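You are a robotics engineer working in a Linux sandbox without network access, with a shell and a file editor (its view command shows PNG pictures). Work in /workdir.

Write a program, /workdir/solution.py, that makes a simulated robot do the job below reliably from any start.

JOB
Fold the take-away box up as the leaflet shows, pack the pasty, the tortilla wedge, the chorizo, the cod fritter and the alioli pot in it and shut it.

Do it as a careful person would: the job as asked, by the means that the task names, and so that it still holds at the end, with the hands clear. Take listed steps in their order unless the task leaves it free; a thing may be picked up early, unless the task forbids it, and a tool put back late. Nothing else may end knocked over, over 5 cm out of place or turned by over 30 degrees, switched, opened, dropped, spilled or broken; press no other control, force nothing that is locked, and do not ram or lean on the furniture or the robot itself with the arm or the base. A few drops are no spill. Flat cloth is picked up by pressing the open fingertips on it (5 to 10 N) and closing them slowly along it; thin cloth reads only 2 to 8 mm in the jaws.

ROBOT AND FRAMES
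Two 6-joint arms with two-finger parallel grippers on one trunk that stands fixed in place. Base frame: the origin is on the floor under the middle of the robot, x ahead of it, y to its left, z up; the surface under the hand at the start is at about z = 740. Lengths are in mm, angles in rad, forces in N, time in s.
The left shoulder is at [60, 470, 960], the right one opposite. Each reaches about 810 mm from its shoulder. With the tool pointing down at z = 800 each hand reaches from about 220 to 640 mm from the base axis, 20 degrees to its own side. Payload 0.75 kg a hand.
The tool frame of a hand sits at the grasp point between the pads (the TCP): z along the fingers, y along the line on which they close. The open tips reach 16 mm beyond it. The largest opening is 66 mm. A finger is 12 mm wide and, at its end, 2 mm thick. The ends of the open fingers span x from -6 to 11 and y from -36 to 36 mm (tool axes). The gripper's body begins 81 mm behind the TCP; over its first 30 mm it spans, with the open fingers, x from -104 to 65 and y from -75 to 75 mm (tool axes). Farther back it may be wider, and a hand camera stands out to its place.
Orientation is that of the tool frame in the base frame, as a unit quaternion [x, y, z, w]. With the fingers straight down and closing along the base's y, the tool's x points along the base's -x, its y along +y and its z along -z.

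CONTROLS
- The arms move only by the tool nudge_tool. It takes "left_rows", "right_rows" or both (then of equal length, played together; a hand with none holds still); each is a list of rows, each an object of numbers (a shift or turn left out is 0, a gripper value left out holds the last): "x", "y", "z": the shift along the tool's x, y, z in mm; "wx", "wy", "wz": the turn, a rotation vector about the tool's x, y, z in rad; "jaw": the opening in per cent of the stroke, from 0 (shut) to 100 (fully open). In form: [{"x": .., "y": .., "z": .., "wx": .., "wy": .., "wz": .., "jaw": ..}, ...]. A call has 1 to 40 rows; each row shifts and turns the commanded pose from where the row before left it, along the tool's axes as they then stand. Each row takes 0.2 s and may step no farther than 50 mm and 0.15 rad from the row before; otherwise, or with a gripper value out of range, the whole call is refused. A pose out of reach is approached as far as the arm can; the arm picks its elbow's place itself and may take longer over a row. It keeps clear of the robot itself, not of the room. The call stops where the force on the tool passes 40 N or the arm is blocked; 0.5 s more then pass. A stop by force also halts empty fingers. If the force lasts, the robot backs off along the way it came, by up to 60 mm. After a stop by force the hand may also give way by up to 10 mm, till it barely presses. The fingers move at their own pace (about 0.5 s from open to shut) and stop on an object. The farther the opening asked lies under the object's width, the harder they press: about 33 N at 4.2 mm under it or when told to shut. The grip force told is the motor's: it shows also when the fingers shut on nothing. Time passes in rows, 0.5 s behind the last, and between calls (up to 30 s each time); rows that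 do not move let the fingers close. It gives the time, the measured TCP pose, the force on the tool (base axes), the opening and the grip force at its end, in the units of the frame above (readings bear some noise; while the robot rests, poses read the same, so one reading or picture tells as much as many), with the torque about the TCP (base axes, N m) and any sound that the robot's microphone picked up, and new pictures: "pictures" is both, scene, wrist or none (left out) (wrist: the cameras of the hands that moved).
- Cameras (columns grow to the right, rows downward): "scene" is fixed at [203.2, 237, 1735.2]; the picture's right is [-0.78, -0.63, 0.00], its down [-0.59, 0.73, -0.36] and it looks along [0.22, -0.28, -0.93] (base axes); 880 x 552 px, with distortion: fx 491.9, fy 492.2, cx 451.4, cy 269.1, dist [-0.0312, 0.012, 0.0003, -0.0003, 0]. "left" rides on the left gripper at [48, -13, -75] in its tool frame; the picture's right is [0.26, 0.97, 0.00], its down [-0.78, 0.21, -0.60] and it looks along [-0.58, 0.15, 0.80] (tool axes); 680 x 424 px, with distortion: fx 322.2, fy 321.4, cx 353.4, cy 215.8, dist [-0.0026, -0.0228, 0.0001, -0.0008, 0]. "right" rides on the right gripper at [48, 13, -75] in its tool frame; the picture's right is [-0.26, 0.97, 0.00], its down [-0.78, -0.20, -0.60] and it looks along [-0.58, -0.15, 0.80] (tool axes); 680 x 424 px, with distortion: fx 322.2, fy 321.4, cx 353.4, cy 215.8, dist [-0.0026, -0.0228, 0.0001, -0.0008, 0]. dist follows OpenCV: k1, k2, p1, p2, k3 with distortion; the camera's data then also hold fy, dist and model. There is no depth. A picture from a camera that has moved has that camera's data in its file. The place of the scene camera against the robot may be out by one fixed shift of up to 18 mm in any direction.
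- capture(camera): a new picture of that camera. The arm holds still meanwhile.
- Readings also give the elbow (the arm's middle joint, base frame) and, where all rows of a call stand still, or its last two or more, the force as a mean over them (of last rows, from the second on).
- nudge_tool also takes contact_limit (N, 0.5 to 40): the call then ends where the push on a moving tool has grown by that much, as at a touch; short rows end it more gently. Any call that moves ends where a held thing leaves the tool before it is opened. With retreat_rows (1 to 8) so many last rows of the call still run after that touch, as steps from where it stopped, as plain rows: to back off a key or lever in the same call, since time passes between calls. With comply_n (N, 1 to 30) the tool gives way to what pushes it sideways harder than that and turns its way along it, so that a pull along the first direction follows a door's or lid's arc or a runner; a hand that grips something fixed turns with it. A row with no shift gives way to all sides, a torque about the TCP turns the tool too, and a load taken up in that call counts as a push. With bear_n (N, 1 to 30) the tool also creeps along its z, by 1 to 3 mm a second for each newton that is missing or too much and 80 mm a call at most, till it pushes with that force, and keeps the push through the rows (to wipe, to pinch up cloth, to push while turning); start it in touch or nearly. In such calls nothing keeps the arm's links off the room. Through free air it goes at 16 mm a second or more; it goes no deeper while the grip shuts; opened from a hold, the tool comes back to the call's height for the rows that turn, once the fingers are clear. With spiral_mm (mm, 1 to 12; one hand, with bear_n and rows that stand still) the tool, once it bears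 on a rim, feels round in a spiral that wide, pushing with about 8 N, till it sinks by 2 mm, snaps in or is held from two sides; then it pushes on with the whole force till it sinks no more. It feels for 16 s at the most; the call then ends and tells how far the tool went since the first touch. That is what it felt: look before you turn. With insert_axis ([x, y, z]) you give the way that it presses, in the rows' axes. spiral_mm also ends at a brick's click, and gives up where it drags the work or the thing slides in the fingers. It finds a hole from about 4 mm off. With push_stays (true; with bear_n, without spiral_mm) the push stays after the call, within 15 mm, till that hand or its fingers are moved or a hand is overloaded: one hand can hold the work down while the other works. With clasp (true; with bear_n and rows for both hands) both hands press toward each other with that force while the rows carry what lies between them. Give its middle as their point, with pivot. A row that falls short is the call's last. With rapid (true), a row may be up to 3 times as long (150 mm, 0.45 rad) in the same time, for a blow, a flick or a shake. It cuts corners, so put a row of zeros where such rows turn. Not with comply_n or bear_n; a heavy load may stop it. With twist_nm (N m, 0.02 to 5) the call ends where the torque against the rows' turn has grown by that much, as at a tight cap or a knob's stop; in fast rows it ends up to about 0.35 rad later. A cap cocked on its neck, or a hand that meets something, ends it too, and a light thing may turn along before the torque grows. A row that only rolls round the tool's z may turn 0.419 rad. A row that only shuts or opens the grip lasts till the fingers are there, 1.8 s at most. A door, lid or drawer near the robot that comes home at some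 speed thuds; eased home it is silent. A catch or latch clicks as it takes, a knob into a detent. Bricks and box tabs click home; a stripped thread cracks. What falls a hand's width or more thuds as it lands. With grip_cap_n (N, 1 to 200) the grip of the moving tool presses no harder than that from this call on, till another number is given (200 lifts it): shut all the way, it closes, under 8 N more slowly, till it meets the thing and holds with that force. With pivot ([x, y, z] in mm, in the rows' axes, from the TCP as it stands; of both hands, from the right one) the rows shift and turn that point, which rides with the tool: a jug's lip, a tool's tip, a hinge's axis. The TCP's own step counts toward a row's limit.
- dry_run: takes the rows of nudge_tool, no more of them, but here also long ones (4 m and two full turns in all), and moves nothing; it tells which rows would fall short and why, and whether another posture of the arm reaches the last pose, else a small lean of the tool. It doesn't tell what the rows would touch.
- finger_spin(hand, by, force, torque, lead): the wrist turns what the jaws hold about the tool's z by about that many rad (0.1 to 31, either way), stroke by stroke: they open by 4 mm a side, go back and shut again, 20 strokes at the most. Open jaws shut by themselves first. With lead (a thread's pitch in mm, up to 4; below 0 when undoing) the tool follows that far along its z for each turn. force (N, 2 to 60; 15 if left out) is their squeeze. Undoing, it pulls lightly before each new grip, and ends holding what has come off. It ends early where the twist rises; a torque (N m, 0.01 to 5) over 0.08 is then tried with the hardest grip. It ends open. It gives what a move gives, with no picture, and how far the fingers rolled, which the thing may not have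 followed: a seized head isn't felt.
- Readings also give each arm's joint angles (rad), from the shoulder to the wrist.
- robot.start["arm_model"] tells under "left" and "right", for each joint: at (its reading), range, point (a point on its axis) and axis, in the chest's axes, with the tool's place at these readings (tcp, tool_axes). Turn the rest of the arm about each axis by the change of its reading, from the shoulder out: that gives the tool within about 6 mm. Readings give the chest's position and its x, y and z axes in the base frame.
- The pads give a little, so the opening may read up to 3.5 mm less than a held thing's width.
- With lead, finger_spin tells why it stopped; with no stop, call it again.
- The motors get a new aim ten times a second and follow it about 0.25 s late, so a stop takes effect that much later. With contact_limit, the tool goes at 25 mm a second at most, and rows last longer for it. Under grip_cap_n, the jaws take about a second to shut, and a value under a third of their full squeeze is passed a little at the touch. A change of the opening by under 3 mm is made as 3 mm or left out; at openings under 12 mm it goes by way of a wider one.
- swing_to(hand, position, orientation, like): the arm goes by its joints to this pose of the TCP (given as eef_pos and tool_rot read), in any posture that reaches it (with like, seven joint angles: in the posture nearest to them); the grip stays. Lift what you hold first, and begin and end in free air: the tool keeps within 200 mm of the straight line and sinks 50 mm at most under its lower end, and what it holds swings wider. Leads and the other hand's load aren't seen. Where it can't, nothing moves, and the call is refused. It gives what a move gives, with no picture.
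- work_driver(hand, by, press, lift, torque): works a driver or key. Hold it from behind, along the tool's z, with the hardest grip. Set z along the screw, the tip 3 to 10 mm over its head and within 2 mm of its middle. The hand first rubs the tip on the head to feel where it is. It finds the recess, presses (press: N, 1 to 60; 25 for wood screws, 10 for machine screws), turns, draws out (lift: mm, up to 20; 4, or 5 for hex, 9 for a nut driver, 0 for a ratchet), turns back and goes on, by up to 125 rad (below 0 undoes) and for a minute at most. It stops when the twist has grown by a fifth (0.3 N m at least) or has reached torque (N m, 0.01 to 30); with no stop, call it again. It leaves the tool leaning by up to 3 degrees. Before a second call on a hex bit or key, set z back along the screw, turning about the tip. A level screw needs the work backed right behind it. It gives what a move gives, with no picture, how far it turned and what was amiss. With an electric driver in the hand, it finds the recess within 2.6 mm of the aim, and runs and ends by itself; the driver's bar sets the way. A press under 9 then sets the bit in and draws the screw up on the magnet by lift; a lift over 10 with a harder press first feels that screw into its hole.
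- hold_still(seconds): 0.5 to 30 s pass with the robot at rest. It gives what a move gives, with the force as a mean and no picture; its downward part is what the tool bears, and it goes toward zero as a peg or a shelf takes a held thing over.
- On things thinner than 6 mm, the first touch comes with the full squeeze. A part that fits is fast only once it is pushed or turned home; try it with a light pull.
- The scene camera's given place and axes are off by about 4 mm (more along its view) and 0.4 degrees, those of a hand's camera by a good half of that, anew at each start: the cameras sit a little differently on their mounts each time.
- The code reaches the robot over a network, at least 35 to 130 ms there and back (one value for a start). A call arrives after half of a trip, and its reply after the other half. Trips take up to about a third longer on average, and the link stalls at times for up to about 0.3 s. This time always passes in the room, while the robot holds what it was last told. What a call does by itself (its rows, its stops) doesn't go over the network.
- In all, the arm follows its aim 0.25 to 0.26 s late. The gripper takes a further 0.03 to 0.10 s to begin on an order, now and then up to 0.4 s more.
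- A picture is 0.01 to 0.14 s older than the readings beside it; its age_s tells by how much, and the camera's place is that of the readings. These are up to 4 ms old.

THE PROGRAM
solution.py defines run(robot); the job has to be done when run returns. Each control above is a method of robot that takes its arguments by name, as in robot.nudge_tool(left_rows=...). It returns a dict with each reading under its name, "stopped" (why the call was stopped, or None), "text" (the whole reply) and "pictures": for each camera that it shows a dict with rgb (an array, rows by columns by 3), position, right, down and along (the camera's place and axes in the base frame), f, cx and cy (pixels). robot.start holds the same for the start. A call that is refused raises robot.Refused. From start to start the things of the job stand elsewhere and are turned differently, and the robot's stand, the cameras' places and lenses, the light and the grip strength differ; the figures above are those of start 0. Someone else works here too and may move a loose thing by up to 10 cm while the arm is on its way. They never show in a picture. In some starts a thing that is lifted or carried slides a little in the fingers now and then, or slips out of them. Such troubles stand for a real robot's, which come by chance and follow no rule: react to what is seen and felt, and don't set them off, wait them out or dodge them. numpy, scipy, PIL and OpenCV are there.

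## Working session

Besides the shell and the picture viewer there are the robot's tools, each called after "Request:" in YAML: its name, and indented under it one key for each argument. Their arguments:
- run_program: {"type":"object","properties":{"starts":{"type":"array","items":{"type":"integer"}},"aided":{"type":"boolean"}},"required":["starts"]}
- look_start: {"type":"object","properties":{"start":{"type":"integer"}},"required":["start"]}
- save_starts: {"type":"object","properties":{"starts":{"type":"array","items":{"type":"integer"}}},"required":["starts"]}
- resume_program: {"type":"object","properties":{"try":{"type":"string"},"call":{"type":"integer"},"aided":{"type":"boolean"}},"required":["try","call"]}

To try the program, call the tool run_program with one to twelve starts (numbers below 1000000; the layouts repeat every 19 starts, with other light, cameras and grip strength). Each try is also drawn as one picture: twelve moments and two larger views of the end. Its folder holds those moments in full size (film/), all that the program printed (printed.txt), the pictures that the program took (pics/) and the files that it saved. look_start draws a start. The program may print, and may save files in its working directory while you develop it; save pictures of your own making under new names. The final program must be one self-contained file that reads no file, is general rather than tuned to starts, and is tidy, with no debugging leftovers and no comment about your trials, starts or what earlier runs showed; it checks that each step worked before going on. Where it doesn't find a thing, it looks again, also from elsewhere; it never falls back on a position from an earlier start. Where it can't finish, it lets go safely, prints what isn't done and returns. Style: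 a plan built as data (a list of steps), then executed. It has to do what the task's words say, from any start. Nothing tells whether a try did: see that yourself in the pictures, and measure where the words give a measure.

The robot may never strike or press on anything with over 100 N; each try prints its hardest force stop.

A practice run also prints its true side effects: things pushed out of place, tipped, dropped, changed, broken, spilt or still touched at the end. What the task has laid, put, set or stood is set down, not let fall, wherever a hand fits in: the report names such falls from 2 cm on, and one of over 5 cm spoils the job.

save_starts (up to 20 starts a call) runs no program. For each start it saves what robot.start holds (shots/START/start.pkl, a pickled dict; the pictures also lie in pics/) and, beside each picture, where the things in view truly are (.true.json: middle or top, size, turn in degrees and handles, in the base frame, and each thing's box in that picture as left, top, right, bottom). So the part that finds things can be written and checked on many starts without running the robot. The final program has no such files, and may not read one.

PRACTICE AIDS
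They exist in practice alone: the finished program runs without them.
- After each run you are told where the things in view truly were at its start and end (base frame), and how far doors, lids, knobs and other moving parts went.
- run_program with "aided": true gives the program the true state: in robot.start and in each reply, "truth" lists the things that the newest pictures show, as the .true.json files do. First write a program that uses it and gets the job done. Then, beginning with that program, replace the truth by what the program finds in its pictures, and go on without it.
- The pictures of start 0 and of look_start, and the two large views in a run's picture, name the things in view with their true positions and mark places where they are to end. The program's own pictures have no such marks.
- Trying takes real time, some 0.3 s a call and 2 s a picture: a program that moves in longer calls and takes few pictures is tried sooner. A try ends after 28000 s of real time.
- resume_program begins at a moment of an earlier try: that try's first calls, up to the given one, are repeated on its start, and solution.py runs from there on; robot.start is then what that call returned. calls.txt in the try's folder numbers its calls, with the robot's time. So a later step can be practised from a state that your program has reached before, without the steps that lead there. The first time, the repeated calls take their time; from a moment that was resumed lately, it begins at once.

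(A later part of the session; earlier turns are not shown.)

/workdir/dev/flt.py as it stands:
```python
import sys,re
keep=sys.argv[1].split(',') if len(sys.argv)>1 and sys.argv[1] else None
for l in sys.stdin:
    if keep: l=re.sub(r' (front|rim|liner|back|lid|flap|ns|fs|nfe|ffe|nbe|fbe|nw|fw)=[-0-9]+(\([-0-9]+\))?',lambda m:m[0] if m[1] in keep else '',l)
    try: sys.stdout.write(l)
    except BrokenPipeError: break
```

```bash
cd /workdir; wc -l dev/{arm,ctl,box,see,bench,fold,lid,pack,close,plan,dbg}.py; cat dev/close.py; cat dev/plan.py
```

```text
  260 dev/arm.py
  150 dev/ctl.py
   92 dev/box.py
  275 dev/see.py
  139 dev/bench.py
  332 dev/fold.py
  139 dev/lid.py
  202 dev/pack.py
   69 dev/close.py
   92 dev/plan.py
   58 dev/dbg.py
 1808 total


# ---------------------------------------------------------------- shutting

def swing_lid(bench):
    """The right hand blocks the front wall; the left pushes the lid over, sliding down it to stand the back wall up."""
    left, right, box = bench.left, bench.right, bench.box

    def block(off, z):
        return Pose(box.place((0, 104 + off, z)), box.R @ hand(-90, 45, -90), gap=0)

    def behind(back, lid, r, dip, push=0, off=0, drag=0):
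        shape = box.folded({"back": back, "lid": lid})
        R = box.R @ rx(-rad(dip)) @ axes(EY, -EZ)
        gap = np.interp(r, (100, 150), (OPEN, 30))
        return Pose(shape.place((0, -149.5 - r, -off), "lid"), R, fingertip(-1, gap), gap, shape.frame("lid")[1] @ vec(0, drag, push))

    now = box.folds["back"], box.folds["lid"], 175, 10, 0
    keys = [(*now, 12, 0), (*now, 0, 0), (33, 38, 150, 10, 1, 0, 1), (45, 42, 80, 14, 2, 0, 3), (68, 42, 45, 30, 3, 0, 5),
            (91, 33, 45, 32, 5, 0, 4), (91, 40, 45, 37, 6, 0, 3), (91, 52, 45, 45, 6, 0, 2), (91, 66, 45, 54, 6, 0, 1)]
    start = behind(*keys[0])
    bench.approach(right, block(30, 70))
    bench.line(right, [block(12, 27), block(2, 27)], step=15); say('stop', right)
    bench.travel(left, start._replace(point=start.point - 50 * box.R[:, 1]), box)
    bench.line(left, [start]); say('under')
    for a, b in zip(keys, keys[1:]):
        bench.line(left, sweep(behind, [a, b], (4, 2, 10, 5, 2, 4, 2)), loose=True); say(str(b))
    bench.line(left, [astride_rear(box)] * 2, loose=True); say('astride')
    bench.line(right, [block(40, 70)])


def astride_rear(box, forward=0):
    """One finger on the back wall and one on the half-shut lid."""
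    shape = box.folded({"back": 90, "lid": 66})
    top, wall = shape.place((0, -194.5, 0), "lid"), shape.place((0, -130, 0), "back")
    gap = np.linalg.norm(top - wall) + 0.8
    return Pose(wall, axes(np.cross(top - wall, box.R[:, 0]), wall - top), fingertip(1, gap), gap, forward * box.R[:, 1] - 6 * EZ)


def shut(bench):
    """With the left hand astride the rear, the right one bends the flap in behind the front wall and presses the lid home."""
    left, right, box = bench.left, bench.right, bench.box

    def astride_flap(lid, flap, off=0, wide=0, down=0, back=0):
        shape = box.folded({"back": 90, "lid": lid, "flap": flap})
        top, face = shape.place((0, -302.5, 0), "lid"), shape.place((0, -369.5, -wide), "flap")
        gap = np.linalg.norm(face - top) + 0.8
        R = axes(np.cross(face - top, box.R[:, 0]), top - face)
        return Pose(top - off * R[:, 2], R, fingertip(1, gap), gap, -down * EZ - back * box.R[:, 1])

    def on_lid(lid, down):
        top = box.folded({"back": 90, "lid": lid}).place((0, -302.5, 0), "lid")
        return Pose(top, box.R @ hand(-90, 4, -90), fingertip(1, OPEN), OPEN, -down * EZ)

    swing_lid(bench)
    keys = [(62, 76, 50, 10, 0, 0), (66, 76, 0, 10, 0, 0), (70, 76, 0, 4, 1, 0), (72, 110, 0, 0, 2, 5),
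            (78, 110, 0, 0, 2, 5), (81.5, 106, 0, 0, 2, 5)]
    bench.travel(right, astride_flap(*keys[0]), box.folded({"back": 90, "lid": 62}))
    for a, b in zip(keys, keys[1:]):
        poses = sweep(astride_flap, [a, b], (2, 5, 10, 5, 2, 2))
        bench.together({right: poses, left: [astride_rear(box, f) for f in np.linspace(a[5], b[5], len(poses) + 1)[1:]]}, loose=True); say(str(b), right)
    bench.together({right: [on_lid(82, 3)], left: [astride_rear(box)]}, loose=True); say('open', right)
    for lid, down in ((85, 4), (90, 4), (90, 14)):
        bench.line(right, [on_lid(lid, down)], step=4, loose=True); say(str((lid, down)), right)
    for arm in (left, right):
        here = Pose(*arm.pose(arm.aim), np.zeros(3))
        bench.line(arm, [here.drawn_back(length) for length in (0, 10, 90)], step=15); say('off', arm)
    bench.box = box.folded({"back": 89, "lid": 92, "flap": 87})
    park(bench, right)


# ---------------------------------------------------------------- the plan

class Step(NamedTuple):
    """What to do, with what, and between which angles the creases then have to be seen."""
    name: str
    do: Callable
    given: tuple = ()
    folds: dict = {}


def ear_step(where, end):
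    panel, x, y = f"{where} {end} ear", 1 if where == "far" else -1, 1 if end == "front" else -1
    return Step(f"fold in the {panel}", fold_ear, (panel, x, y), {panel: (70, 110)})


def wing_steps(wing, sign):
    return [Step(f"fold the {wing}", fold_wing, (wing, sign), {wing: (58, 110)}),
            Step(f"press the crease of the {wing}", nip_wing, (wing, sign), {wing: (84, 110)})]


PLAN = [
    Step("find the blank", find_blank),
    Step("gauge the left arm", gauge, ("left", (130, -230), 12)),
    Step("gauge the right arm", gauge, ("right", (-170, -370), 10)),
    Step("find the food", find_tray),
    Step("take hold of the flap", hold_flap),
    Step("fold up the near side", fold_side, (Grip("near side", (-123, 0), 15, 1), (425, 320), 144.5), {"near side": (74, 100)}),
    Step("fold up the far side", fold_side, (Grip("far side", (124, 40), 205, 1), (350, 335), -96.5), {"far side": (74, 100)}),
    ear_step("far", "back"), ear_step("far", "front"), ear_step("near", "front"), ear_step("near", "back"),
    Step("crease the front wall", crease_front, (), {"front": (15, 60), "rim": (50, 100)}),
    Step("roll the front wall over the ears", roll_over, (), {"front": (82, 100), "near side": (74, 100), "far side": (74, 100)}),
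    Step("click the tabs into their slots", latch, (), {"front": (85, 95)}),
    Step("fold up the back wall", raise_back, (), {"back": (10, 45), "lid": (10, 45)}),
    Step("turn the box toward the food", turn_round),
    *wing_steps("near wing", -1), *wing_steps("far wing", 1),
    Step("fold the flap", fold_flap, (), {"flap": (65, 95)}),
    Step("draw the box near", draw_near),
    *(Step(f"pack the {name}", pack, (name,)) for name in FOODS),
    Step("shut the box", shut, (), {"back": (82, 97), "lid": (84, 100), "flap": (70, 110)}),
]


def let_go(bench, arm):
    """Opens the hand and draws it back as far as it will go."""
    here = Pose(*arm.pose(), np.zeros(3), min(arm.gap + 25, OPEN))
    for back, up in ((0, 0), (0, 0), (20, 0), (45, 15), (60, 40)):
        with suppress(Trouble):
            bench.line(arm, [here.drawn_back(back).raised(up)] * 2, step=12, loose=True, grip_cap_n=200)


def back_off(bench, keep_flap):
    """Frees the hands after a mishap; the right one first sets down what it holds."""
    let_go(bench, bench.left)
    if bench.way_down and bench.right.gap > 0.8:
        with suppress(Trouble):
            bench.line(bench.right, bench.way_down, step=12, loose=True)
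    if not (keep_flap and has_card(bench.right)):
        bench.way_down = []
        let_go(bench, bench.right)


def attempt(bench, step):
    """Does a step and checks it, and tries again after a mishap. Gives the last trouble, or None."""
    trouble = None
    for _ in range(4):
        try:
            if trouble:
                back_off(bench, keep_flap=True)
                if bench.box:
                    bench.look(*step.folds)
            step.do(bench, *step.given)
            folds = bench.look(*step.folds).folds if step.folds else {}
            for panel, (least, most) in step.folds.items():
                if not least <= folds[panel] <= most:
                    raise Trouble(f"the {panel} stands at {folds[panel]:.0f} degrees")
            return None
        except (Trouble, bench.robot.Refused) as error:
            trouble = str(error); note('TROUBLE', trouble)
    return trouble


def run(robot):
    bench = Bench(robot)
    for number, step in enumerate(PLAN):
        trouble = attempt(bench, step)
        if trouble:
            back_off(bench, keep_flap=False)
            print(f"Gave up, as {trouble}. Not done: {', '.join(left.name for left in PLAN[number:])}.")
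            return
    print("The box is folded, packed and shut.")
```

```bash
cd /workdir; cat dev/dbg.py; cat b.sh; cat lg.sh; ls runs/084_start10
```

```text
import pickle, os, time, traceback
np.set_printoptions(precision=1,suppress=True,linewidth=200)
LONG={'right side':'near side','left side':'far side','right front ear':'near front ear','left front ear':'far front ear','right back ear':'near back ear','left back ear':'far back ear','front wall':'front','wall top':'rim','inner wall':'liner','back wall':'back','lid':'lid','right lid wing':'near wing','left lid wing':'far wing','lid flap':'flap'}
def short(n): return n if ' ' not in n else ''.join(w[0] for w in n.split())
G={}; LOG=[]
def note(*a,end='\n'): LOG.append(' '.join(map(str,a))+end)
class Spy:
    """Logs each call; keeps the latest truth."""
    def __init__(s,robot):
        s.r=robot; s.start=robot.start; s.Refused=robot.Refused; s.log=[]; s.ang={}; s.n=0; s.box=None; s.things={}; s.see(robot.start)
    def see(s,r):
        s.fresh={}
        for t in r.get('truth',[]):
            s.things[t['name']]=t
            if t['name']=='take-away box': s.box=t
            if 'now' in t and t['name'][14:] in LONG: s.ang[LONG[t['name'][14:]]]=s.fresh[LONG[t['name'][14:]]]=t['now']
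        if r.get('heard'): note('   HEARD',r['heard'])
        if r.get('stopped'): note('   STOP #%d'%s.n,r['stopped'][:110])
    def __getattr__(s,name):
        def f(**k):
            r=getattr(s.r,name)(**k); s.n+=1; s.see(r); s.t=r.get('t',0); s.log.append((name,k,{a:b for a,b in r.items() if a!='pictures'})); return r
        return f
    def state(s): return (f"#{s.n} box {[int(x) for x in s.box['centre']]} y{s.box['yaw']-180:.0f} t{s.box['tilt']:.0f} " if s.box else f'#{s.n} ')+' '.join(f"{short(k)}={v:.0f}" for k,v in s.fresh.items() if abs(v)>1.9)
def say(tag,arm=None):
    spy,b=G['spy'],G['bench']; arm=arm or b.left
    note(' ',tag,spy.state(),'| gap',arm.gap,'F',np.round(arm.force).astype(int),'gf %.0f'%b.reply[arm.side+'_gripper_force'],'err',np.round(arm.pose()[0]-arm.pose(arm.aim)[0]).astype(int))
def report(bench,box,borne,belied,views):
    spy=G['spy']; t=spy.box; G.setdefault('looks',[]).append((spy.n,bench.box.p,bench.box.R,bench.box.folds,box.p,box.R,box.folds,[v.place for v in views],dict(spy.fresh),t))
    note(f'  look #{spy.n} {borne}/{belied}',box.p[:2],'%.1f'%box.yaw,('d %s %.1f'%(box.p[:2]-t['centre'][:2],np.degrees(wrap(rad(box.yaw-t['yaw']+180))))) if t else '',' '.join(f'{short(k)}={v:.0f}'+(f'({spy.fresh[k]:.0f})' if k in spy.fresh else '') for k,v in box.folds.items()))
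def tell(name,spot):
    t=G['spy'].things.get(name); note('  food',name,spot.point[:2],'%.0f'%spot.bearing,('d %s %.0f z %.0f'%(spot.point[:2]-t['centre'][:2],(spot.bearing-t['yaw']+90)%180-90,t['centre'][2])) if t else '')
def snapshot(bench):
    return pickle.dumps(dict(n=G['spy'].n,arms={k:a.__dict__ for k,a in bench.arms.items()},box=bench.box and (bench.box.p,bench.box.R,bench.box.folds),rest=[tuple(p) for p in bench.way_down],foods={k:tuple(v) for k,v in bench.foods.items()},other={k:v for k,v in bench.__dict__.items() if k not in('robot','arms','left','right','reply','box','way_down','foods')}))
def restore(bench,blob):
    d=pickle.loads(blob); G['spy'].n=d['n']; bench.__dict__.update(d['other'])
    for k,a in d['arms'].items(): bench.arms[k].__dict__.update(a)
    bench.box=d['box'] and Box(*d['box']); bench.way_down=[Pose(*p) for p in d['rest']] if isinstance(d['rest'],list) else []; bench.foods={k:Spot(*v) for k,v in d['foods'].items()}
def run(robot):
    spy=G['spy']=Spy(robot); first=0; marks={}; t0=time.time(); done=[]
    if RESUME[0]:
        spy.start=pickle.load(open('/workdir/shots/0/start.pkl','rb')); bench=G['bench']=Bench(spy)
        marks=pickle.load(open(f'/workdir/runs/{RESUME[0]}/marks.pkl','rb')); first=[s.name for s in PLAN].index([n for n in marks if RESUME[1] in n][0]); restore(bench,marks[PLAN[first].name])
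        marks={k:v for k,v in marks.items() if pickle.loads(v)['n']<=spy.n}
    else: bench=G['bench']=Bench(spy)
    try:
        for step in PLAN[first:]:
            marks[step.name]=snapshot(bench); note(f'== {step.name} #{spy.n} t={getattr(spy,"t",0) if "t" in spy.__dict__ else 0:.0f} real={time.time()-t0:.0f}'); k=len(LOG)
            trouble=attempt(bench,step); again=sum('TROUBLE' in l for l in LOG[k:])
            if again: print(step.name,'|',*[l[8:70].strip()+';' for l in LOG[k:] if l.startswith('TROUBLE')])
            if trouble: back_off(bench,False); print('GAVE UP'); break
            if UNTIL and UNTIL in step.name: break
        else: print('ALL DONE')
    except SystemExit: pass
    except Exception: print(traceback.format_exc()[-700:])
    finally:
        print('real %.0f s'%(time.time()-t0))
        open('log.txt','w').write(''.join(LOG)); pickle.dump(spy.log,open('log.pkl','wb')); pickle.dump(marks,open('marks.pkl','wb')); pickle.dump(G.get('looks'),open('looks.pkl','wb'))
#!/bin/bash
# ./b.sh [RUN STEP] ; UNTIL=step
cd /workdir/dev; cat arm.py ctl.py box.py see.py bench.py fold.py lid.py pack.py close.py plan.py dbg.py > ../solution.py
echo "RESUME=('$1','$2'); UNTIL='$UNTIL'" >> ../solution.py
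if [ -n "$1" ]; then python3 -c "
import pickle; m=pickle.load(open('/workdir/runs/$1/marks.pkl','rb')); k=[n for n in m if '$2' in n][0]; print(k,'call',pickle.loads(m[k])['n'])"; fi
#!/bin/bash
# lg.sh RUN FROM [LINES] [WIDTH]
sed -n "/== .*$2/,\$p" runs/$1/log.txt | grep -v "^blob\|^pot score" | sed "s/box \[/[/; s/y-36[0-9]/y0/; s/np.float64//g" | python3 dev/flt.py "$5" | head -${3:-20} | cut -c1-${4:-170}
calls.txt
film
film.png
log.pkl
log.txt
looks.pkl
marks.pkl
pics
printed.txt
solution.py
```

```bash
cd /workdir; for s in 10 13 6 18 4; do echo "#### $s"; ./lg.sh 084_start$s "pack the alioli" 200 210 back,lid,flap,nbe,fbe,nw,fw | sed -n '/== shut/,$p' | head -24; done
```

```text
#### 10
== shut the box #375 t=1064 real=1548
  approach 218/0
  stop #379 [377, 19, 741] y-182 t0 flap=77 | gap 0.0 F [-5 -5  4] gf 26 err [-2 -1 -1]
  under #381 [377, 19, 741] y-182 t0 flap=77 lid=24 nw=95 | gap 29.8 F [ 4  3 -7] gf 0 err [ 1 -2  1]
  ((11.680114858233148), (16.77085219981025), 175, 10, 0, 0, 0) #382 [377, 19, 741] y-182 t0 flap=77 lid=24 nw=95 | gap 29.8 F [ 5  2 -7] gf 0 err [1 0 0]
  (33, 38, 150, 10, 1, 0, 1) #383 [377, 19, 741] y-182 t0 lid=47 flap=77 nw=95 fw=95 | gap 29.8 F [-1  1 -5] gf 0 err [-1 -1  0]
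  (45, 42, 80, 14, 2, 0, 3) #384 [377, 18, 741] y-182 t0 lid=60 back=32 nw=95 nbe=88 | gap 65.7 F [-5  3  5] gf 0 err [-1  0 -1]
  (68, 42, 45, 30, 3, 0, 5) #385 [379, 16, 741] y-182 t0 back=44 lid=72 nbe=89 fbe=88 | gap 66.0 F [-2  5  2] gf 1 err [2 3 3]
  (91, 33, 45, 32, 5, 0, 4) #386 [390, 6, 741] y-183 t0 back=50 lid=71 nbe=119 fbe=118 | gap 66.0 F [-8 16 18] gf 1 err [14 14  5]
  (91, 40, 45, 37, 6, 0, 3) #387 [390, 6, 741] y-183 t0 back=58 lid=71 nbe=151 fbe=149 | gap 66.0 F [2 6 3] gf 1 err [14  7  7]
  (91, 52, 45, 45, 6, 0, 2) #388 [380, 13, 741] y-181 t0 back=62 lid=89 nbe=169 flap=76 | gap 65.7 F [ 1  2 -2] gf 0 err [ 2  2 -1]
  (91, 66, 45, 54, 6, 0, 1) #389 [380, 14, 741] y-181 t0 back=64 flap=76 lid=98 nbe=172 | gap 65.7 F [ 2  1 -3] gf 0 err [ 1  2 -2]
  astride #390 [380, 14, 741] y-181 t0 back=65 flap=76 lid=97 nbe=172 | gap 58.0 F [2 2 6] gf 1 err [ 1  6 -4]
  (66, 76, 0, 10, 0, 0) #394 [380, 14, 741] y-181 t0 back=64 flap=76 lid=99 nbe=172 fbe=172 nw=100 | gap 63.9 F [10 13 -2] gf 0 err [0 0 1]
  (70, 76, 0, 4, 1, 0) #395 [380, 14, 741] y-181 t0 flap=76 back=64 lid=99 nbe=172 fbe=172 | gap 57.7 F [ 9 12 -3] gf 0 err [ 1 -1 -1]
  (72, 110, 0, 0, 2, 5) #396 [377, 6, 742] y-180 t0 flap=93 back=62 lid=100 nbe=172 fbe=171 | gap 43.1 F [ 9  8 -3] gf 0 err [-3  3  0]
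  (78, 110, 0, 0, 2, 5) #397 [377, 6, 742] y-180 t0 flap=94 back=62 lid=104 nbe=172 | gap 43.1 F [1 1 5] gf 1 err [-3  2  2]
  (81.5, 106, 0, 0, 2, 5) #398 [377, 6, 742] y-180 t0 flap=94 back=62 lid=106 nbe=172 | gap 43.1 F [ 0 -1  8] gf 1 err [-2  3  4]
  open #399 [376, 1, 741] y-180 t0 flap=77 back=63 lid=106 nbe=172 | gap 66.0 F [-5 -5  4] gf 0 err [-4  5  2]
  (85, 4) #400 [376, 0, 741] y-180 t0 back=65 flap=77 lid=108 nbe=172 | gap 66.0 F [-2 -2  9] gf 0 err [-4  3  3]
  (90, 4) #401 [378, 2, 741] y-180 t0 back=65 flap=77 lid=109 nbe=172 | gap 65.4 F [-1 -2 22] gf 0 err [-2  5 11]
  (90, 14) #402 [378, 2, 741] y-180 t0 back=65 flap=77 lid=110 nbe=172 | gap 66.0 F [-3 -2 24] gf 0 err [-2  5 10]
  off #403 [378, 2, 741] y-180 t0 flap=77 lid=109 fw=134 back=66 | gap 57.7 F [ 6 -4 -5] gf 0 err [0 3 0]
  off #404 [379, 3, 741] y-180 t0 flap=77 lid=95 back=47 nw=100 | gap 66.0 F [ 0  1 -5] gf 0 err [2 2 1]
#### 13
== shut the box #398 t=1116 real=1633
  approach 139/0
  stop #402 [371, 28, 741] y-182 t0 flap=78 | gap 0.0 F [-3 -4  4] gf 26 err [ 2  0 -1]
  under #404 [371, 28, 741] y-182 t0 flap=78 lid=21 nw=94 | gap 29.8 F [ 6  2 -8] gf 0 err [ 0 -2  0]
  ((6.575862603384044), (21.415624768043795), 175, 10, 0, 0, 0) #405 [371, 28, 741] y-182 t0 flap=78 lid=21 nw=94 | gap 29.8 F [ 5  2 -7] gf 0 err [2 0 0]
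  (33, 38, 150, 10, 1, 0, 1) #406 [371, 28, 741] y-182 t0 lid=46 flap=78 nw=94 | gap 29.8 F [-1  2 -5] gf 0 err [-1  1 -1]
  (45, 42, 80, 14, 2, 0, 3) #407 [371, 26, 741] y-182 t0 lid=58 back=33 nw=94 | gap 65.9 F [-3  3  4] gf 0 err [-1  1 -2]
  (68, 42, 45, 30, 3, 0, 5) #408 [373, 24, 741] y-182 t0 back=43 lid=73 nbe=88 fbe=87 | gap 65.9 F [-4  6  2] gf 0 err [3 4 2]
  (91, 33, 45, 32, 5, 0, 4) #409 [383, 15, 741] y-183 t0 back=50 lid=71 nbe=115 | gap 65.9 F [-9 19 19] gf 0 err [14 16  5]
  (91, 40, 45, 37, 6, 0, 3) #410 [383, 15, 741] y-183 t0 back=58 lid=71 nbe=151 | gap 65.9 F [1 6 5] gf 0 err [13  8  7]
  (91, 52, 45, 45, 6, 0, 2) #411 [374, 21, 741] y-181 t0 back=62 lid=89 nbe=169 | gap 65.9 F [ 0  2 -2] gf 0 err [ 2  3 -1]
  (91, 66, 45, 54, 6, 0, 1) #412 [374, 21, 741] y-181 t0 back=64 flap=78 lid=98 nbe=172 | gap 65.9 F [ 1  2 -3] gf 0 err [ 2  2 -1]
  astride #413 [374, 22, 741] y-181 t0 back=64 flap=78 lid=98 nbe=172 | gap 58.2 F [2 0 4] gf 0 err [ 2  6 -3]
  (66, 76, 0, 10, 0, 0) #417 [374, 22, 741] y-181 t0 back=63 flap=78 lid=100 nbe=172 fbe=172 nw=100 | gap 63.8 F [ 9 14 -2] gf 0 err [1 0 2]
  (70, 76, 0, 4, 1, 0) #418 [374, 22, 741] y-181 t0 flap=78 back=63 lid=100 nbe=172 fbe=172 | gap 58.0 F [ 8 10 -2] gf 0 err [2 0 0]
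  (72, 110, 0, 0, 2, 5) #419 [371, 15, 742] y-181 t0 flap=88 back=62 lid=100 nbe=172 fbe=172 | gap 42.8 F [ 7  8 -2] gf 1 err [-2  3  2]
  (78, 110, 0, 0, 2, 5) #420 [371, 15, 742] y-181 t0 flap=94 back=62 lid=104 nbe=172 | gap 43.0 F [1 0 6] gf 1 err [-1  4  3]
  (81.5, 106, 0, 0, 2, 5) #421 [371, 15, 742] y-181 t0 flap=93 back=62 lid=106 nbe=172 | gap 43.0 F [2 2 6] gf 2 err [-1  4  4]
  open #422 [371, 11, 741] y-180 t0 flap=78 back=63 lid=106 nbe=172 | gap 65.9 F [-5 -6  2] gf 0 err [-2  5  2]
  (85, 4) #423 [371, 11, 741] y-180 t0 back=64 flap=78 lid=108 nbe=172 | gap 65.9 F [-2 -3  9] gf 0 err [-2  4  3]
  (90, 4) #424 [371, 11, 741] y-180 t0 back=64 flap=78 lid=110 nbe=172 | gap 65.3 F [-2 -1 19] gf 0 err [-1  4 11]
  (90, 14) #425 [371, 11, 741] y-180 t0 back=64 flap=78 lid=110 nbe=172 | gap 65.7 F [-4 -4 24] gf 0 err [-1  3  9]
  off #426 [371, 11, 741] y-180 t0 flap=78 lid=110 back=65 nw=132 | gap 58.0 F [ 7 -4 -4] gf 0 err [0 1 2]
  off #427 [372, 12, 741] y-180 t0 flap=78 lid=93 back=45 nw=100 | gap 65.9 F [ 0  1 -5] gf 0 err [2 0 2]
#### 6
== shut the box #405 t=1152 real=1655
  approach 201/0
  stop #409 [380, 20, 741] y-182 t0 flap=77 | gap 0.0 F [-4 -4  3] gf 19 err [ 0 -2 -1]
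  under #411 [380, 20, 741] y-182 t0 flap=77 lid=25 nw=92 fw=92 | gap 30.1 F [ 5  2 -7] gf 0 err [-2 -1  2]
  ((14.653127674652284), (19.412275863967903), 175, 10, 0, 0, 0) #412 [380, 20, 741] y-182 t0 flap=77 lid=25 nw=92 fw=92 | gap 30.1 F [ 6  2 -8] gf 0 err [0 0 0]
  (33, 38, 150, 10, 1, 0, 1) #413 [380, 20, 741] y-182 t0 lid=42 flap=77 nw=92 fw=92 | gap 29.9 F [ 0  1 -6] gf 0 err [-1 -1  0]
  (45, 42, 80, 14, 2, 0, 3) #414 [380, 20, 741] y-182 t0 lid=53 back=38 nbe=88 nw=92 | gap 66.1 F [-5  3  5] gf 0 err [-1  1 -2]
  (68, 42, 45, 30, 3, 0, 5) #415 [379, 16, 741] y-182 t0 back=59 nbe=88 lid=54 fbe=87 | gap 65.9 F [ 0  3 -6] gf 0 err [ 1  5 -5]
  (91, 33, 45, 32, 5, 0, 4) #416 [379, 16, 741] y-182 t0 back=79 nbe=89 fbe=89 lid=54 | gap 66.1 F [-4  4  4] gf 0 err [ 0  5 -5]
  (91, 40, 45, 37, 6, 0, 3) #417 [379, 16, 741] y-182 t0 back=84 nbe=89 fbe=89 lid=53 | gap 66.1 F [ 0  1 -5] gf 0 err [ 0  3 -3]
  (91, 52, 45, 45, 6, 0, 2) #418 [379, 16, 741] y-182 t0 back=90 nbe=90 fbe=90 lid=54 | gap 66.1 F [ 1  1 -3] gf 0 err [-1  1 -1]
  (91, 66, 45, 54, 6, 0, 1) #419 [379, 16, 741] y-182 t0 back=90 flap=76 nbe=90 fbe=90 | gap 66.1 F [ 1  2 -2] gf 0 err [-1  2 -1]
  astride #420 [379, 16, 741] y-182 t0 back=90 flap=76 nbe=90 fbe=90 | gap 58.3 F [ 2 -1  4] gf 1 err [-1  2 -4]
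  (66, 76, 0, 10, 0, 0) #424 [379, 16, 741] y-182 t0 back=90 flap=76 nbe=90 fbe=90 lid=73 | gap 63.4 F [ 8 12 -2] gf 0 err [ 1 -3  2]
  (70, 76, 0, 4, 1, 0) #425 [379, 16, 741] y-182 t0 back=90 flap=76 nbe=90 fbe=90 lid=73 | gap 59.4 F [ 9 11 -3] gf 0 err [ 1 -2 -2]
  (72, 110, 0, 0, 2, 5) #426 [380, 17, 741] y-182 t0 flap=102 back=86 nbe=89 fbe=89 lid=79 | gap 43.6 F [ 8  6 -1] gf 1 err [ 1 -2 -1]
  (78, 110, 0, 0, 2, 5) #427 [380, 17, 741] y-182 t0 flap=107 back=87 nbe=89 fbe=89 lid=84 | gap 43.6 F [ 1 -1  4] gf 1 err [ 2 -1  0]
  (81.5, 106, 0, 0, 2, 5) #428 [380, 17, 741] y-182 t0 flap=103 back=87 nbe=89 fbe=89 lid=88 | gap 43.4 F [ 2 -1  4] gf 1 err [ 1 -2 -1]
  open #429 [377, 10, 741] y-183 t0 back=87 flap=91 nbe=89 fbe=89 lid=85 | gap 66.1 F [-6 -7  2] gf 0 err [-1 -1 -3]
  (85, 4) #430 [377, 10, 741] y-183 t0 back=88 flap=90 nbe=90 fbe=90 lid=89 | gap 66.1 F [-2 -2  4] gf 0 err [-2 -3 -5]
  (90, 4) #431 [377, 10, 741] y-183 t0 back=89 flap=88 nbe=91 fbe=91 | gap 66.1 F [0 2 4] gf 0 err [-1 -3 -4]
  (90, 14) #432 [377, 10, 741] y-183 t0 back=89 flap=87 nbe=91 fbe=91 | gap 66.1 F [ 3  4 16] gf 0 err [-1 -3 -5]
  off #433 [377, 10, 741] y-183 t0 flap=87 lid=93 back=89 nw=91 | gap 58.0 F [ 7 -4 -6] gf 0 err [-1 -1  1]
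  off #434 [377, 10, 741] y-183 t0 back=87 flap=87 nbe=89 fbe=89 lid=93 | gap 66.1 F [ 1  1 -5] gf 0 err [ 2 -2  0]
#### 18
== shut the box #372 t=1086 real=1586
  approach 170/0
  stop #376 [373, 20, 741] y-182 t0 flap=78 | gap 0.0 F [-6 -4  3] gf 26 err [ 0 -2  0]
  under #378 [373, 20, 741] y-182 t0 flap=78 lid=21 nw=94 fw=95 | gap 29.8 F [ 6  2 -8] gf 0 err [ 1  1 -1]
  ((10.798146860155583), (18.49326057961077), 175, 10, 0, 0, 0) #379 [373, 20, 741] y-182 t0 flap=78 lid=21 nw=94 fw=95 | gap 29.8 F [ 5  2 -7] gf 0 err [ 1  0 -2]
  (33, 38, 150, 10, 1, 0, 1) #380 [373, 20, 741] y-182 t0 lid=42 flap=78 nw=94 fw=95 | gap 29.8 F [ 0  2 -6] gf 0 err [-1 -1 -2]
  (45, 42, 80, 14, 2, 0, 3) #381 [373, 19, 741] y-182 t0 lid=54 back=36 nw=94 nbe=87 | gap 65.6 F [-4  2  5] gf 0 err [-1  1 -2]
  (68, 42, 45, 30, 3, 0, 5) #382 [373, 19, 741] y-182 t0 back=58 lid=56 nbe=87 fbe=87 | gap 65.6 F [ 2  1 -5] gf 0 err [ 1  4 -4]
  (91, 33, 45, 32, 5, 0, 4) #383 [373, 19, 741] y-182 t0 back=81 nbe=89 fbe=89 lid=53 | gap 65.6 F [-4  4  6] gf 1 err [ 0  2 -5]
  (91, 40, 45, 37, 6, 0, 3) #384 [373, 19, 741] y-182 t0 back=83 nbe=89 fbe=89 lid=54 | gap 65.6 F [ 1  1 -4] gf 0 err [ 1  2 -3]
  (91, 52, 45, 45, 6, 0, 2) #385 [373, 19, 741] y-182 t0 back=90 nbe=90 fbe=90 lid=55 | gap 65.8 F [ 1  1 -3] gf 1 err [ 0  0 -1]
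  (91, 66, 45, 54, 6, 0, 1) #386 [373, 19, 741] y-182 t0 back=90 flap=78 nbe=90 fbe=90 | gap 65.6 F [ 0  0 -1] gf 0 err [ 1  1 -1]
  astride #387 [373, 18, 741] y-182 t0 back=90 flap=77 nbe=90 fbe=90 | gap 58.0 F [ 2 -1  4] gf 1 err [ 0  1 -4]
  (66, 76, 0, 10, 0, 0) #391 [372, 19, 741] y-182 t0 back=90 flap=77 nbe=90 fbe=90 lid=72 | gap 63.4 F [ 9 12 -1] gf 0 err [2 0 2]
  (70, 76, 0, 4, 1, 0) #392 [372, 19, 741] y-182 t0 back=90 flap=77 nbe=90 fbe=90 lid=72 | gap 60.4 F [ 9 11 -2] gf 0 err [ 2 -1  0]
  (72, 110, 0, 0, 2, 5) #393 [372, 18, 741] y-182 t0 flap=106 back=86 nbe=89 fbe=89 lid=78 | gap 43.2 F [ 8  8 -2] gf 2 err [ 1 -1  1]
  (78, 110, 0, 0, 2, 5) #394 [373, 19, 742] y-182 t0 flap=111 back=87 nbe=89 fbe=89 lid=84 | gap 43.2 F [ 2 -1  3] gf 1 err [2 0 1]
  (81.5, 106, 0, 0, 2, 5) #395 [373, 18, 742] y-182 t0 flap=107 back=87 nbe=89 fbe=89 lid=86 | gap 43.2 F [2 1 5] gf 1 err [2 0 2]
  open #396 [371, 12, 741] y-183 t0 back=88 flap=92 nbe=89 fbe=89 lid=85 | gap 66.0 F [-6 -8  2] gf 0 err [-2 -1 -1]
  (85, 4) #397 [371, 12, 741] y-183 t0 back=88 flap=90 nbe=90 fbe=89 lid=88 | gap 66.0 F [0 3 4] gf 0 err [-1 -1 -4]
  (90, 4) #398 [371, 12, 741] y-183 t0 back=89 flap=88 nbe=90 fbe=90 | gap 66.0 F [1 2 5] gf 0 err [-1 -2 -2]
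  (90, 14) #399 [371, 12, 741] y-183 t0 back=90 flap=88 nbe=91 fbe=91 | gap 66.0 F [ 1  2 14] gf 0 err [-1 -2 -4]
  off #400 [371, 12, 741] y-183 t0 flap=88 lid=92 back=90 nw=94 | gap 57.6 F [ 7 -3 -4] gf 0 err [1 1 0]
  off #401 [371, 12, 741] y-183 t0 back=87 flap=87 nbe=89 fbe=89 lid=93 | gap 66.0 F [-1  0 -5] gf 0 err [2 0 3]
#### 4
== shut the box #366 t=1109 real=1601
  approach 282/1
  stop #370 [372, 28, 741] y-182 t0 flap=77 | gap 0.0 F [-4 -4  4] gf 20 err [ 0  1 -1]
  under #372 [372, 28, 741] y-182 t0 flap=77 lid=21 nw=92 fw=92 | gap 30.0 F [ 5  1 -8] gf 0 err [1 0 1]
  ((12.64477840264439), (18.25781120769326), 175, 10, 0, 0, 0) #373 [372, 28, 741] y-182 t0 flap=77 lid=21 nw=92 fw=92 | gap 30.0 F [ 5  3 -8] gf 0 err [2 0 2]
  (33, 38, 150, 10, 1, 0, 1) #374 [372, 28, 741] y-182 t0 lid=42 flap=77 nw=92 fw=92 | gap 30.0 F [ 2  0 -6] gf 0 err [ 0 -2  1]
  (45, 42, 80, 14, 2, 0, 3) #375 [372, 27, 741] y-182 t0 lid=54 back=38 nw=92 nbe=84 | gap 66.0 F [-5  4  5] gf 1 err [-1  0  0]
  (68, 42, 45, 30, 3, 0, 5) #376 [372, 27, 741] y-182 t0 back=58 lid=58 nbe=87 fbe=87 | gap 66.0 F [-1  3 -5] gf 0 err [2 2 0]
  (91, 33, 45, 32, 5, 0, 4) #377 [378, 20, 741] y-182 t0 back=67 nbe=93 lid=59 fbe=93 | gap 66.0 F [-7 13 11] gf 1 err [ 9 11  0]
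  (91, 40, 45, 37, 6, 0, 3) #378 [374, 23, 741] y-181 t0 back=79 nbe=89 lid=58 fbe=89 | gap 66.0 F [ 0  1 -2] gf 1 err [2 2 0]
  (91, 52, 45, 45, 6, 0, 2) #379 [374, 23, 741] y-181 t0 back=83 nbe=89 fbe=89 lid=63 | gap 66.0 F [ 1  1 -3] gf 0 err [1 0 0]
  (91, 66, 45, 54, 6, 0, 1) #380 [374, 23, 741] y-181 t0 back=86 nbe=89 flap=77 fbe=89 | gap 66.0 F [ 0  0 -2] gf 1 err [1 0 1]
  astride #381 [374, 23, 741] y-181 t0 back=86 nbe=89 flap=77 fbe=89 | gap 58.1 F [ 1 -1  5] gf 0 err [ 0  3 -1]
  (66, 76, 0, 10, 0, 0) #385 [374, 23, 741] y-181 t0 back=86 flap=77 nbe=89 fbe=89 lid=73 | gap 63.7 F [ 8 12 -2] gf 0 err [0 1 1]
  (70, 76, 0, 4, 1, 0) #386 [374, 23, 741] y-181 t0 flap=77 back=86 nbe=89 fbe=89 lid=74 | gap 60.7 F [ 8 11 -1] gf 0 err [0 2 0]
  (72, 110, 0, 0, 2, 5) #387 [375, 24, 742] y-182 t0 flap=109 back=86 fbe=89 nbe=89 lid=78 | gap 43.6 F [ 7  6 -3] gf 0 err [ 0  1 -1]
  (78, 110, 0, 0, 2, 5) #388 [375, 24, 742] y-182 t0 flap=112 back=86 fbe=89 nbe=89 lid=84 | gap 43.6 F [ 1 -1  4] gf 1 err [ 0  2 -3]
  (81.5, 106, 0, 0, 2, 5) #389 [375, 24, 742] y-182 t0 flap=109 back=87 fbe=89 nbe=89 lid=86 | gap 43.6 F [2 0 4] gf 1 err [ 0  2 -2]
  open #390 [374, 17, 741] y-182 t0 back=88 flap=91 fbe=89 nbe=89 lid=85 | gap 66.0 F [-6 -7  1] gf 0 err [-1  1 -2]
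  (85, 4) #391 [374, 17, 741] y-182 t0 back=88 flap=90 fbe=90 nbe=90 lid=90 | gap 66.0 F [2 2 4] gf 0 err [-1  0 -4]
  (90, 4) #392 [374, 17, 741] y-182 t0 back=89 flap=87 fbe=91 nbe=91 | gap 66.0 F [-2 -2  7] gf 0 err [-1 -1 -4]
  (90, 14) #393 [374, 17, 741] y-182 t0 back=88 flap=86 fbe=89 nbe=89 | gap 66.0 F [ 0  1 17] gf 0 err [-1  0 -4]
  off #394 [374, 17, 741] y-182 t0 flap=86 lid=94 back=88 fw=90 | gap 58.1 F [ 7 -4 -5] gf 0 err [0 1 3]
  off #395 [374, 17, 741] y-182 t0 back=88 flap=85 lid=94 fbe=89 nbe=89 | gap 66.0 F [ 0  1 -6] gf 0 err [3 1 1]
```

```bash
cd /workdir; cat dev/flt.py; cat dev/box.py; cat dev/bench.py
```

```text
import sys,re
keep=sys.argv[1].split(',') if len(sys.argv)>1 and sys.argv[1] else None
for l in sys.stdin:
    if keep: l=re.sub(r' (front|rim|liner|back|lid|flap|ns|fs|nfe|ffe|nbe|fbe|nw|fw)=[-0-9]+(\([-0-9]+\))?',lambda m:m[0] if m[1] in keep else '',l)
    try: sys.stdout.write(l)
    except BrokenPipeError: break


# ---------------------------------------------------------------- the box

CARD = 3.0


def mirrored(half):
    return half + [(-x, y) for x, y in reversed(half)]


def blank_panels():
    """Each panel of the flat blank: its parent, a point on its crease, the way out from there, and its outline.

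    The origin is the middle of the floor; y points to the front wall and x to the far side.
    """
    panels = {
        "floor": (None, (0, 0), (0, 1), mirrored([(96.5, 101.5), (96.5, -101.5)])),
        "front": ("floor", (0, 101.5), (0, 1), mirrored([(97, 149.5), (97, 101.5)])),
        "rim": ("front", (0, 149.5), (0, 1), mirrored([(93, 156.3), (93, 149.5)])),
        "liner": ("rim", (0, 156.3), (0, 1),
                  mirrored([(37, 203), (38, 206), (70, 206), (71, 203), (91, 203), (93, 156.3)])),
        "back": ("floor", (0, -101.5), (0, -1), mirrored([(96.5, -101.5), (96.5, -149.5)])),
        "lid": ("back", (0, -149.5), (0, -1), mirrored([(92, -149.5), (92, -342.5)])),
        "flap": ("lid", (0, -342.5), (0, -1), mirrored([(89, -342.5), (76, -382.5)])),
    }
    paired = {
        "side": ("floor", (96.5, 0), (1, 0), [(96.5, 100), (144.5, 100), (144.5, -100), (96.5, -100)]),
        "front ear": ("side", (121, 98), (0, 1), [(99, 158), (133, 158), (143, 138), (143, 98), (99, 98)]),
        "back ear": ("side", (121, -98), (0, -1), [(99, -98), (143, -98), (143, -134), (133, -154), (99, -154)]),
        "wing": ("lid", (92, -255), (1, 0),
                 [(92, -154), (105, -160.5), (116, -171), (132, -198), (132, -321), (92, -337)]),
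    }
    for where, sign in (("near ", -1), ("far ", 1)):
        for name, (parent, point, out, outline) in paired.items():
            flip = vec(sign, 1)
            panels[where + name] = (where + parent if parent in paired else parent, flip * point, flip * out,
                                    (flip * outline)[::sign])
    return {name: (parent, vec(*point, CARD / 2), vec(*out, 0), np.array(outline, float))
            for name, (parent, point, out, outline) in panels.items()}


PANELS = blank_panels()


class Box:
    """Where the floor of the box is, and how far each crease is folded, in degrees."""

    def __init__(self, p, R, folds=None):
        self.p, self.R, self.folds = p, R, dict(folds or {})
        self.frames = {"floor": (p, R)}

    @property
    def yaw(self):
        return np.degrees(np.arctan2(self.R[1, 0], self.R[0, 0]))

    def lying(self, x, y, yaw):
        return Box(vec(x, y, TABLE), rz(rad(yaw)), self.folds)

    def folded(self, folds):
        return Box(self.p, self.R, {**self.folds, **folds})

    def tipped(self, point, axis, angle):
        """The box turned as a whole about a line of its own."""
        R = self.R @ turn(axis * rad(angle))
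        return Box(self.p + (self.R - R) @ point, R, self.folds)

    def frame(self, panel="floor"):
        """The shift and turn that take this panel from the flat drawing to its place."""
        if panel not in self.frames:
            parent, point, out, _ = PANELS[panel]
            p, R = self.frame(parent)
            fold = turn(vec(out[1], -out[0], 0) * rad(self.folds.get(panel, 0)))
            self.frames[panel] = p + R @ (point - fold @ point), R @ fold
        return self.frames[panel]

    def place(self, point, panel="floor"):
        p, R = self.frame(panel)
        return p + np.asarray(point, float) @ R.T

    def distances(self, but=None):
        """A function that tells how far points are from the card, one panel left out if need be."""
        slabs = [(*self.frame(name), outline.min(0), outline.max(0)) for name, (*_, outline) in PANELS.items() if name != but]

        def measure(points):
            nearest = np.full(len(points), np.inf)
            for p, R, low, high in slabs:
                local = (points - p) @ R
                nearest = np.minimum(nearest, block_distance(local, np.r_[low, 0], np.r_[high, CARD]))
            return nearest

        return measure


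class Bench(Rig):
    """The robot with all that it has found out about the table and the box."""

    def __init__(self, robot):
        super().__init__(robot)
        self.scene = camera_place(robot.start["pictures"]["scene"])
        self.white = {camera: table_colour(picture) for camera, picture in robot.start["pictures"].items()}
        self.vantage = 330, 90, 90  # distance, bearing and slope from which the left hand looks at the box
        self.box = None
        self.edge = None  # x of the table's near edge
        self.way_down = []  # the poses by which the right hand can set down what it holds
        self.foods = {}  # where each was last seen
        self.grasps = Counter()  # how often each has been taken

    def views(self, arm, pictures="wrist"):
        taken = self.call("nudge_tool", **{arm.side + "_rows": [{}]}, pictures=pictures)["pictures"]
        places = {arm.side: arm.camera(), "scene": self.scene}
        return [View(taken[camera], place, self.white[camera]) for camera, place in places.items() if camera in taken]

    def viewpoints(self, arm, target, distance, bearing, slope, room=40):
        """The poses, with room around them, in which the hand's camera looks at the target from this side."""
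        lens, view = arm.lens()
        along = -rz(rad(bearing)) @ vec(np.cos(rad(slope)), 0, np.sin(rad(slope)))
        poses = [Pose(target - distance * along, axes(along, rz(rad(roll)) @ EX) @ view.T, lens, OPEN) for roll in range(5, 360, 20)]
        measure = self.clearance(arm, OPEN, self.box)
        return [pose for pose in poses if self.ease(arm, [pose]) > 0.7 and measure([arm.posture(pose)])[0] > room]

    def watch(self, arm, target, distance, bearing, slope):
        """Takes the hand's camera there, or as near as may be, with the picture's length along the table."""
        for more, aside, flatter in itertools.product((0, 40, -40), (0, 45, -45, 90, -90, 180), (0, 12, 24)):
            poses = self.viewpoints(arm, target, distance + more, bearing + aside, slope - flatter)
            if poses:
                pose = max(poses, key=lambda pose: abs((pose.axes @ arm.lens()[1])[1, 0])
                           - 0.2 * np.abs(arm.posture(pose) - arm.aim).max())
                return self.travel(arm, pose, self.box)
        raise Trouble(f"the {arm.side} hand finds no place to look from")

    def look(self, *changed):
        """Measures the box anew; changed names the creases that may lie anywhere."""
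        middle = (2 * self.box.p + self.box.place((0, -246, 0), "lid")) / 3
        for vantage in (self.vantage, (380, 135, 65), (400, 70, 55)):
            self.watch(self.left, middle, *vantage)
            views = self.views(self.left, "both")
            for lost in (False, True):
                spreads = {**dict.fromkeys(self.box.folds, 7 if lost else 2), **dict.fromkeys(changed, 10)}
                box = fit_box(views, search(views, self.box, 140) if lost else self.box, spreads)
                for panel in changed:
                    box = fit_box(views, scan_fold(views, box, panel), spreads)
                borne, belied = np.sum([agreement(view, box) for view in views], 0)
                report(self, box, borne, belied, views)
                if borne > 80 and belied < 0.12 * borne:
                    self.box = box
                    return box
        raise Trouble("the box can't be made out")

    def overview(self):
        return View(self.robot.capture(camera="scene")["pictures"]["scene"], self.scene, self.white["scene"])

    def approach(self, arm, pose):
        """Takes the hand to a pose beside the box, and makes sure that the box has stayed meanwhile."""
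        self.travel(arm, pose, self.box)
        borne, belied = agreement(self.overview(), self.box); note(f'  approach {borne}/{belied}')
        if belied > 12 + 0.3 * borne:
            raise Trouble("the box has been moved")

    def press(self, arm, pose, force):
        """Sets the fingertips down from above on the card at this pose, and presses."""
        self.approach(arm, pose.raised(72))
        self.line(arm, [pose.raised(8)], step=15)
        self.line(arm, [pose, pose._replace(push=-force * EZ)], step=3)

    def lift_off(self, arm):
        here = Pose(*arm.pose(arm.aim), np.zeros(3))
        self.line(arm, [here.raised(height) for height in (0, 8, 85)], step=15)


def table_edge(view):
    """The x at which the bright table begins."""
    xs = np.arange(130.0, 380, 2)
    points = np.stack(np.meshgrid(xs, np.arange(-200.0, 550, 10), [TABLE]), -1)[:, :, 0]
    profile = np.percentile(sample(view.light, view.project(points)), 75, axis=0)
    return xs[2 + np.argmax(profile[4:] - profile[:-4])]


def find_blank(bench):
    """Finds the flat blank in the scene picture, with the arms drawn aside if they hide too much of it."""
    for arm in bench.arms.values():
        bench.anchor(arm)
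    for arm in (None, bench.left, bench.right):
        if arm:
            park(bench, arm)
        view = bench.overview()
        box = fit_box([view], search([view], Box(vec(470, 250, TABLE), np.eye(3)), 220), {})
        borne, belied = agreement(view, box)
        if borne > 110 and belied < 0.1 * borne:
            bench.box, bench.edge = box, table_edge(view)
            bench.far = max(bench.far, box.p[0] + 175)
            return
    raise Trouble("the blank is not to be seen")


def park(bench, arm):
    bench.travel(arm, Pose(vec(380, np.sign(arm.shoulder[1]) * 420, 960), hand(90), gap=OPEN), bench.box)


def gauge(bench, side, stretch, count):
    """Learns how the arm truly stands against its readings, from pictures of the flat blank in many postures."""
    arm, first = bench.arms[side], side == "left"
    if not first:
        bench.look()
    blank = bench.box
    poses = [pose for y, x in zip(np.linspace(*stretch, 4), (-50, 50, -50, 50))
             for distance, bearing, slope in [(270, 0, 90)] + [(210, b, s) for b in range(0, 360, 45) for s in (70, 48)]
             for pose in bench.viewpoints(arm, blank.place((x, y, 0)), distance, bearing, slope, room=60)]
    postures = np.array([arm.posture(pose) for pose in poses]) * (2, 1, 1, 1, 2, 0.7)
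    chosen = [int(np.argmax([pose.point[2] for pose in poses]))]
    while len(chosen) < count:
        apart = np.linalg.norm(postures[:, None] - postures[chosen], axis=2).min(1)
        chosen.append(int(np.argmax(apart - 0.4 * np.linalg.norm(postures - postures.mean(0), axis=1))))
    sights, misfit = [], np.inf
    for index in chosen[:1] + sorted(chosen[1:], key=lambda k: postures[k, 5]):
        bench.travel(arm, poses[index], bench.box)
        view, edges = fit_camera(bench.views(arm)[0], bench.box, 12, 0.04)
        borne, belied = agreement(view, bench.box)
        note(f'{borne}/{belied}', end=' ')
        if borne > 40 and belied < 0.1 * borne:
            sights.append((arm.q, view, edges))
            arm.errors, bench.box, misfit = fit_arm(arm, sights, blank, 1 if first else 0.01)
    note('\n   misfit %.2f' % misfit, np.round(arm.errors[:6] * 1000), arm.errors[6:12])
    if len(sights) < 0.7 * count or misfit > 3:
        bench.box = blank
        bench.look()
        raise Trouble("the pictures don't agree")
    if first:
        park(bench, arm)
        bench.scene = fit_camera(bench.overview(), bench.box, 12, 0.007)[0].place
        bench.edge += bench.box.p[0] - blank.p[0]
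```

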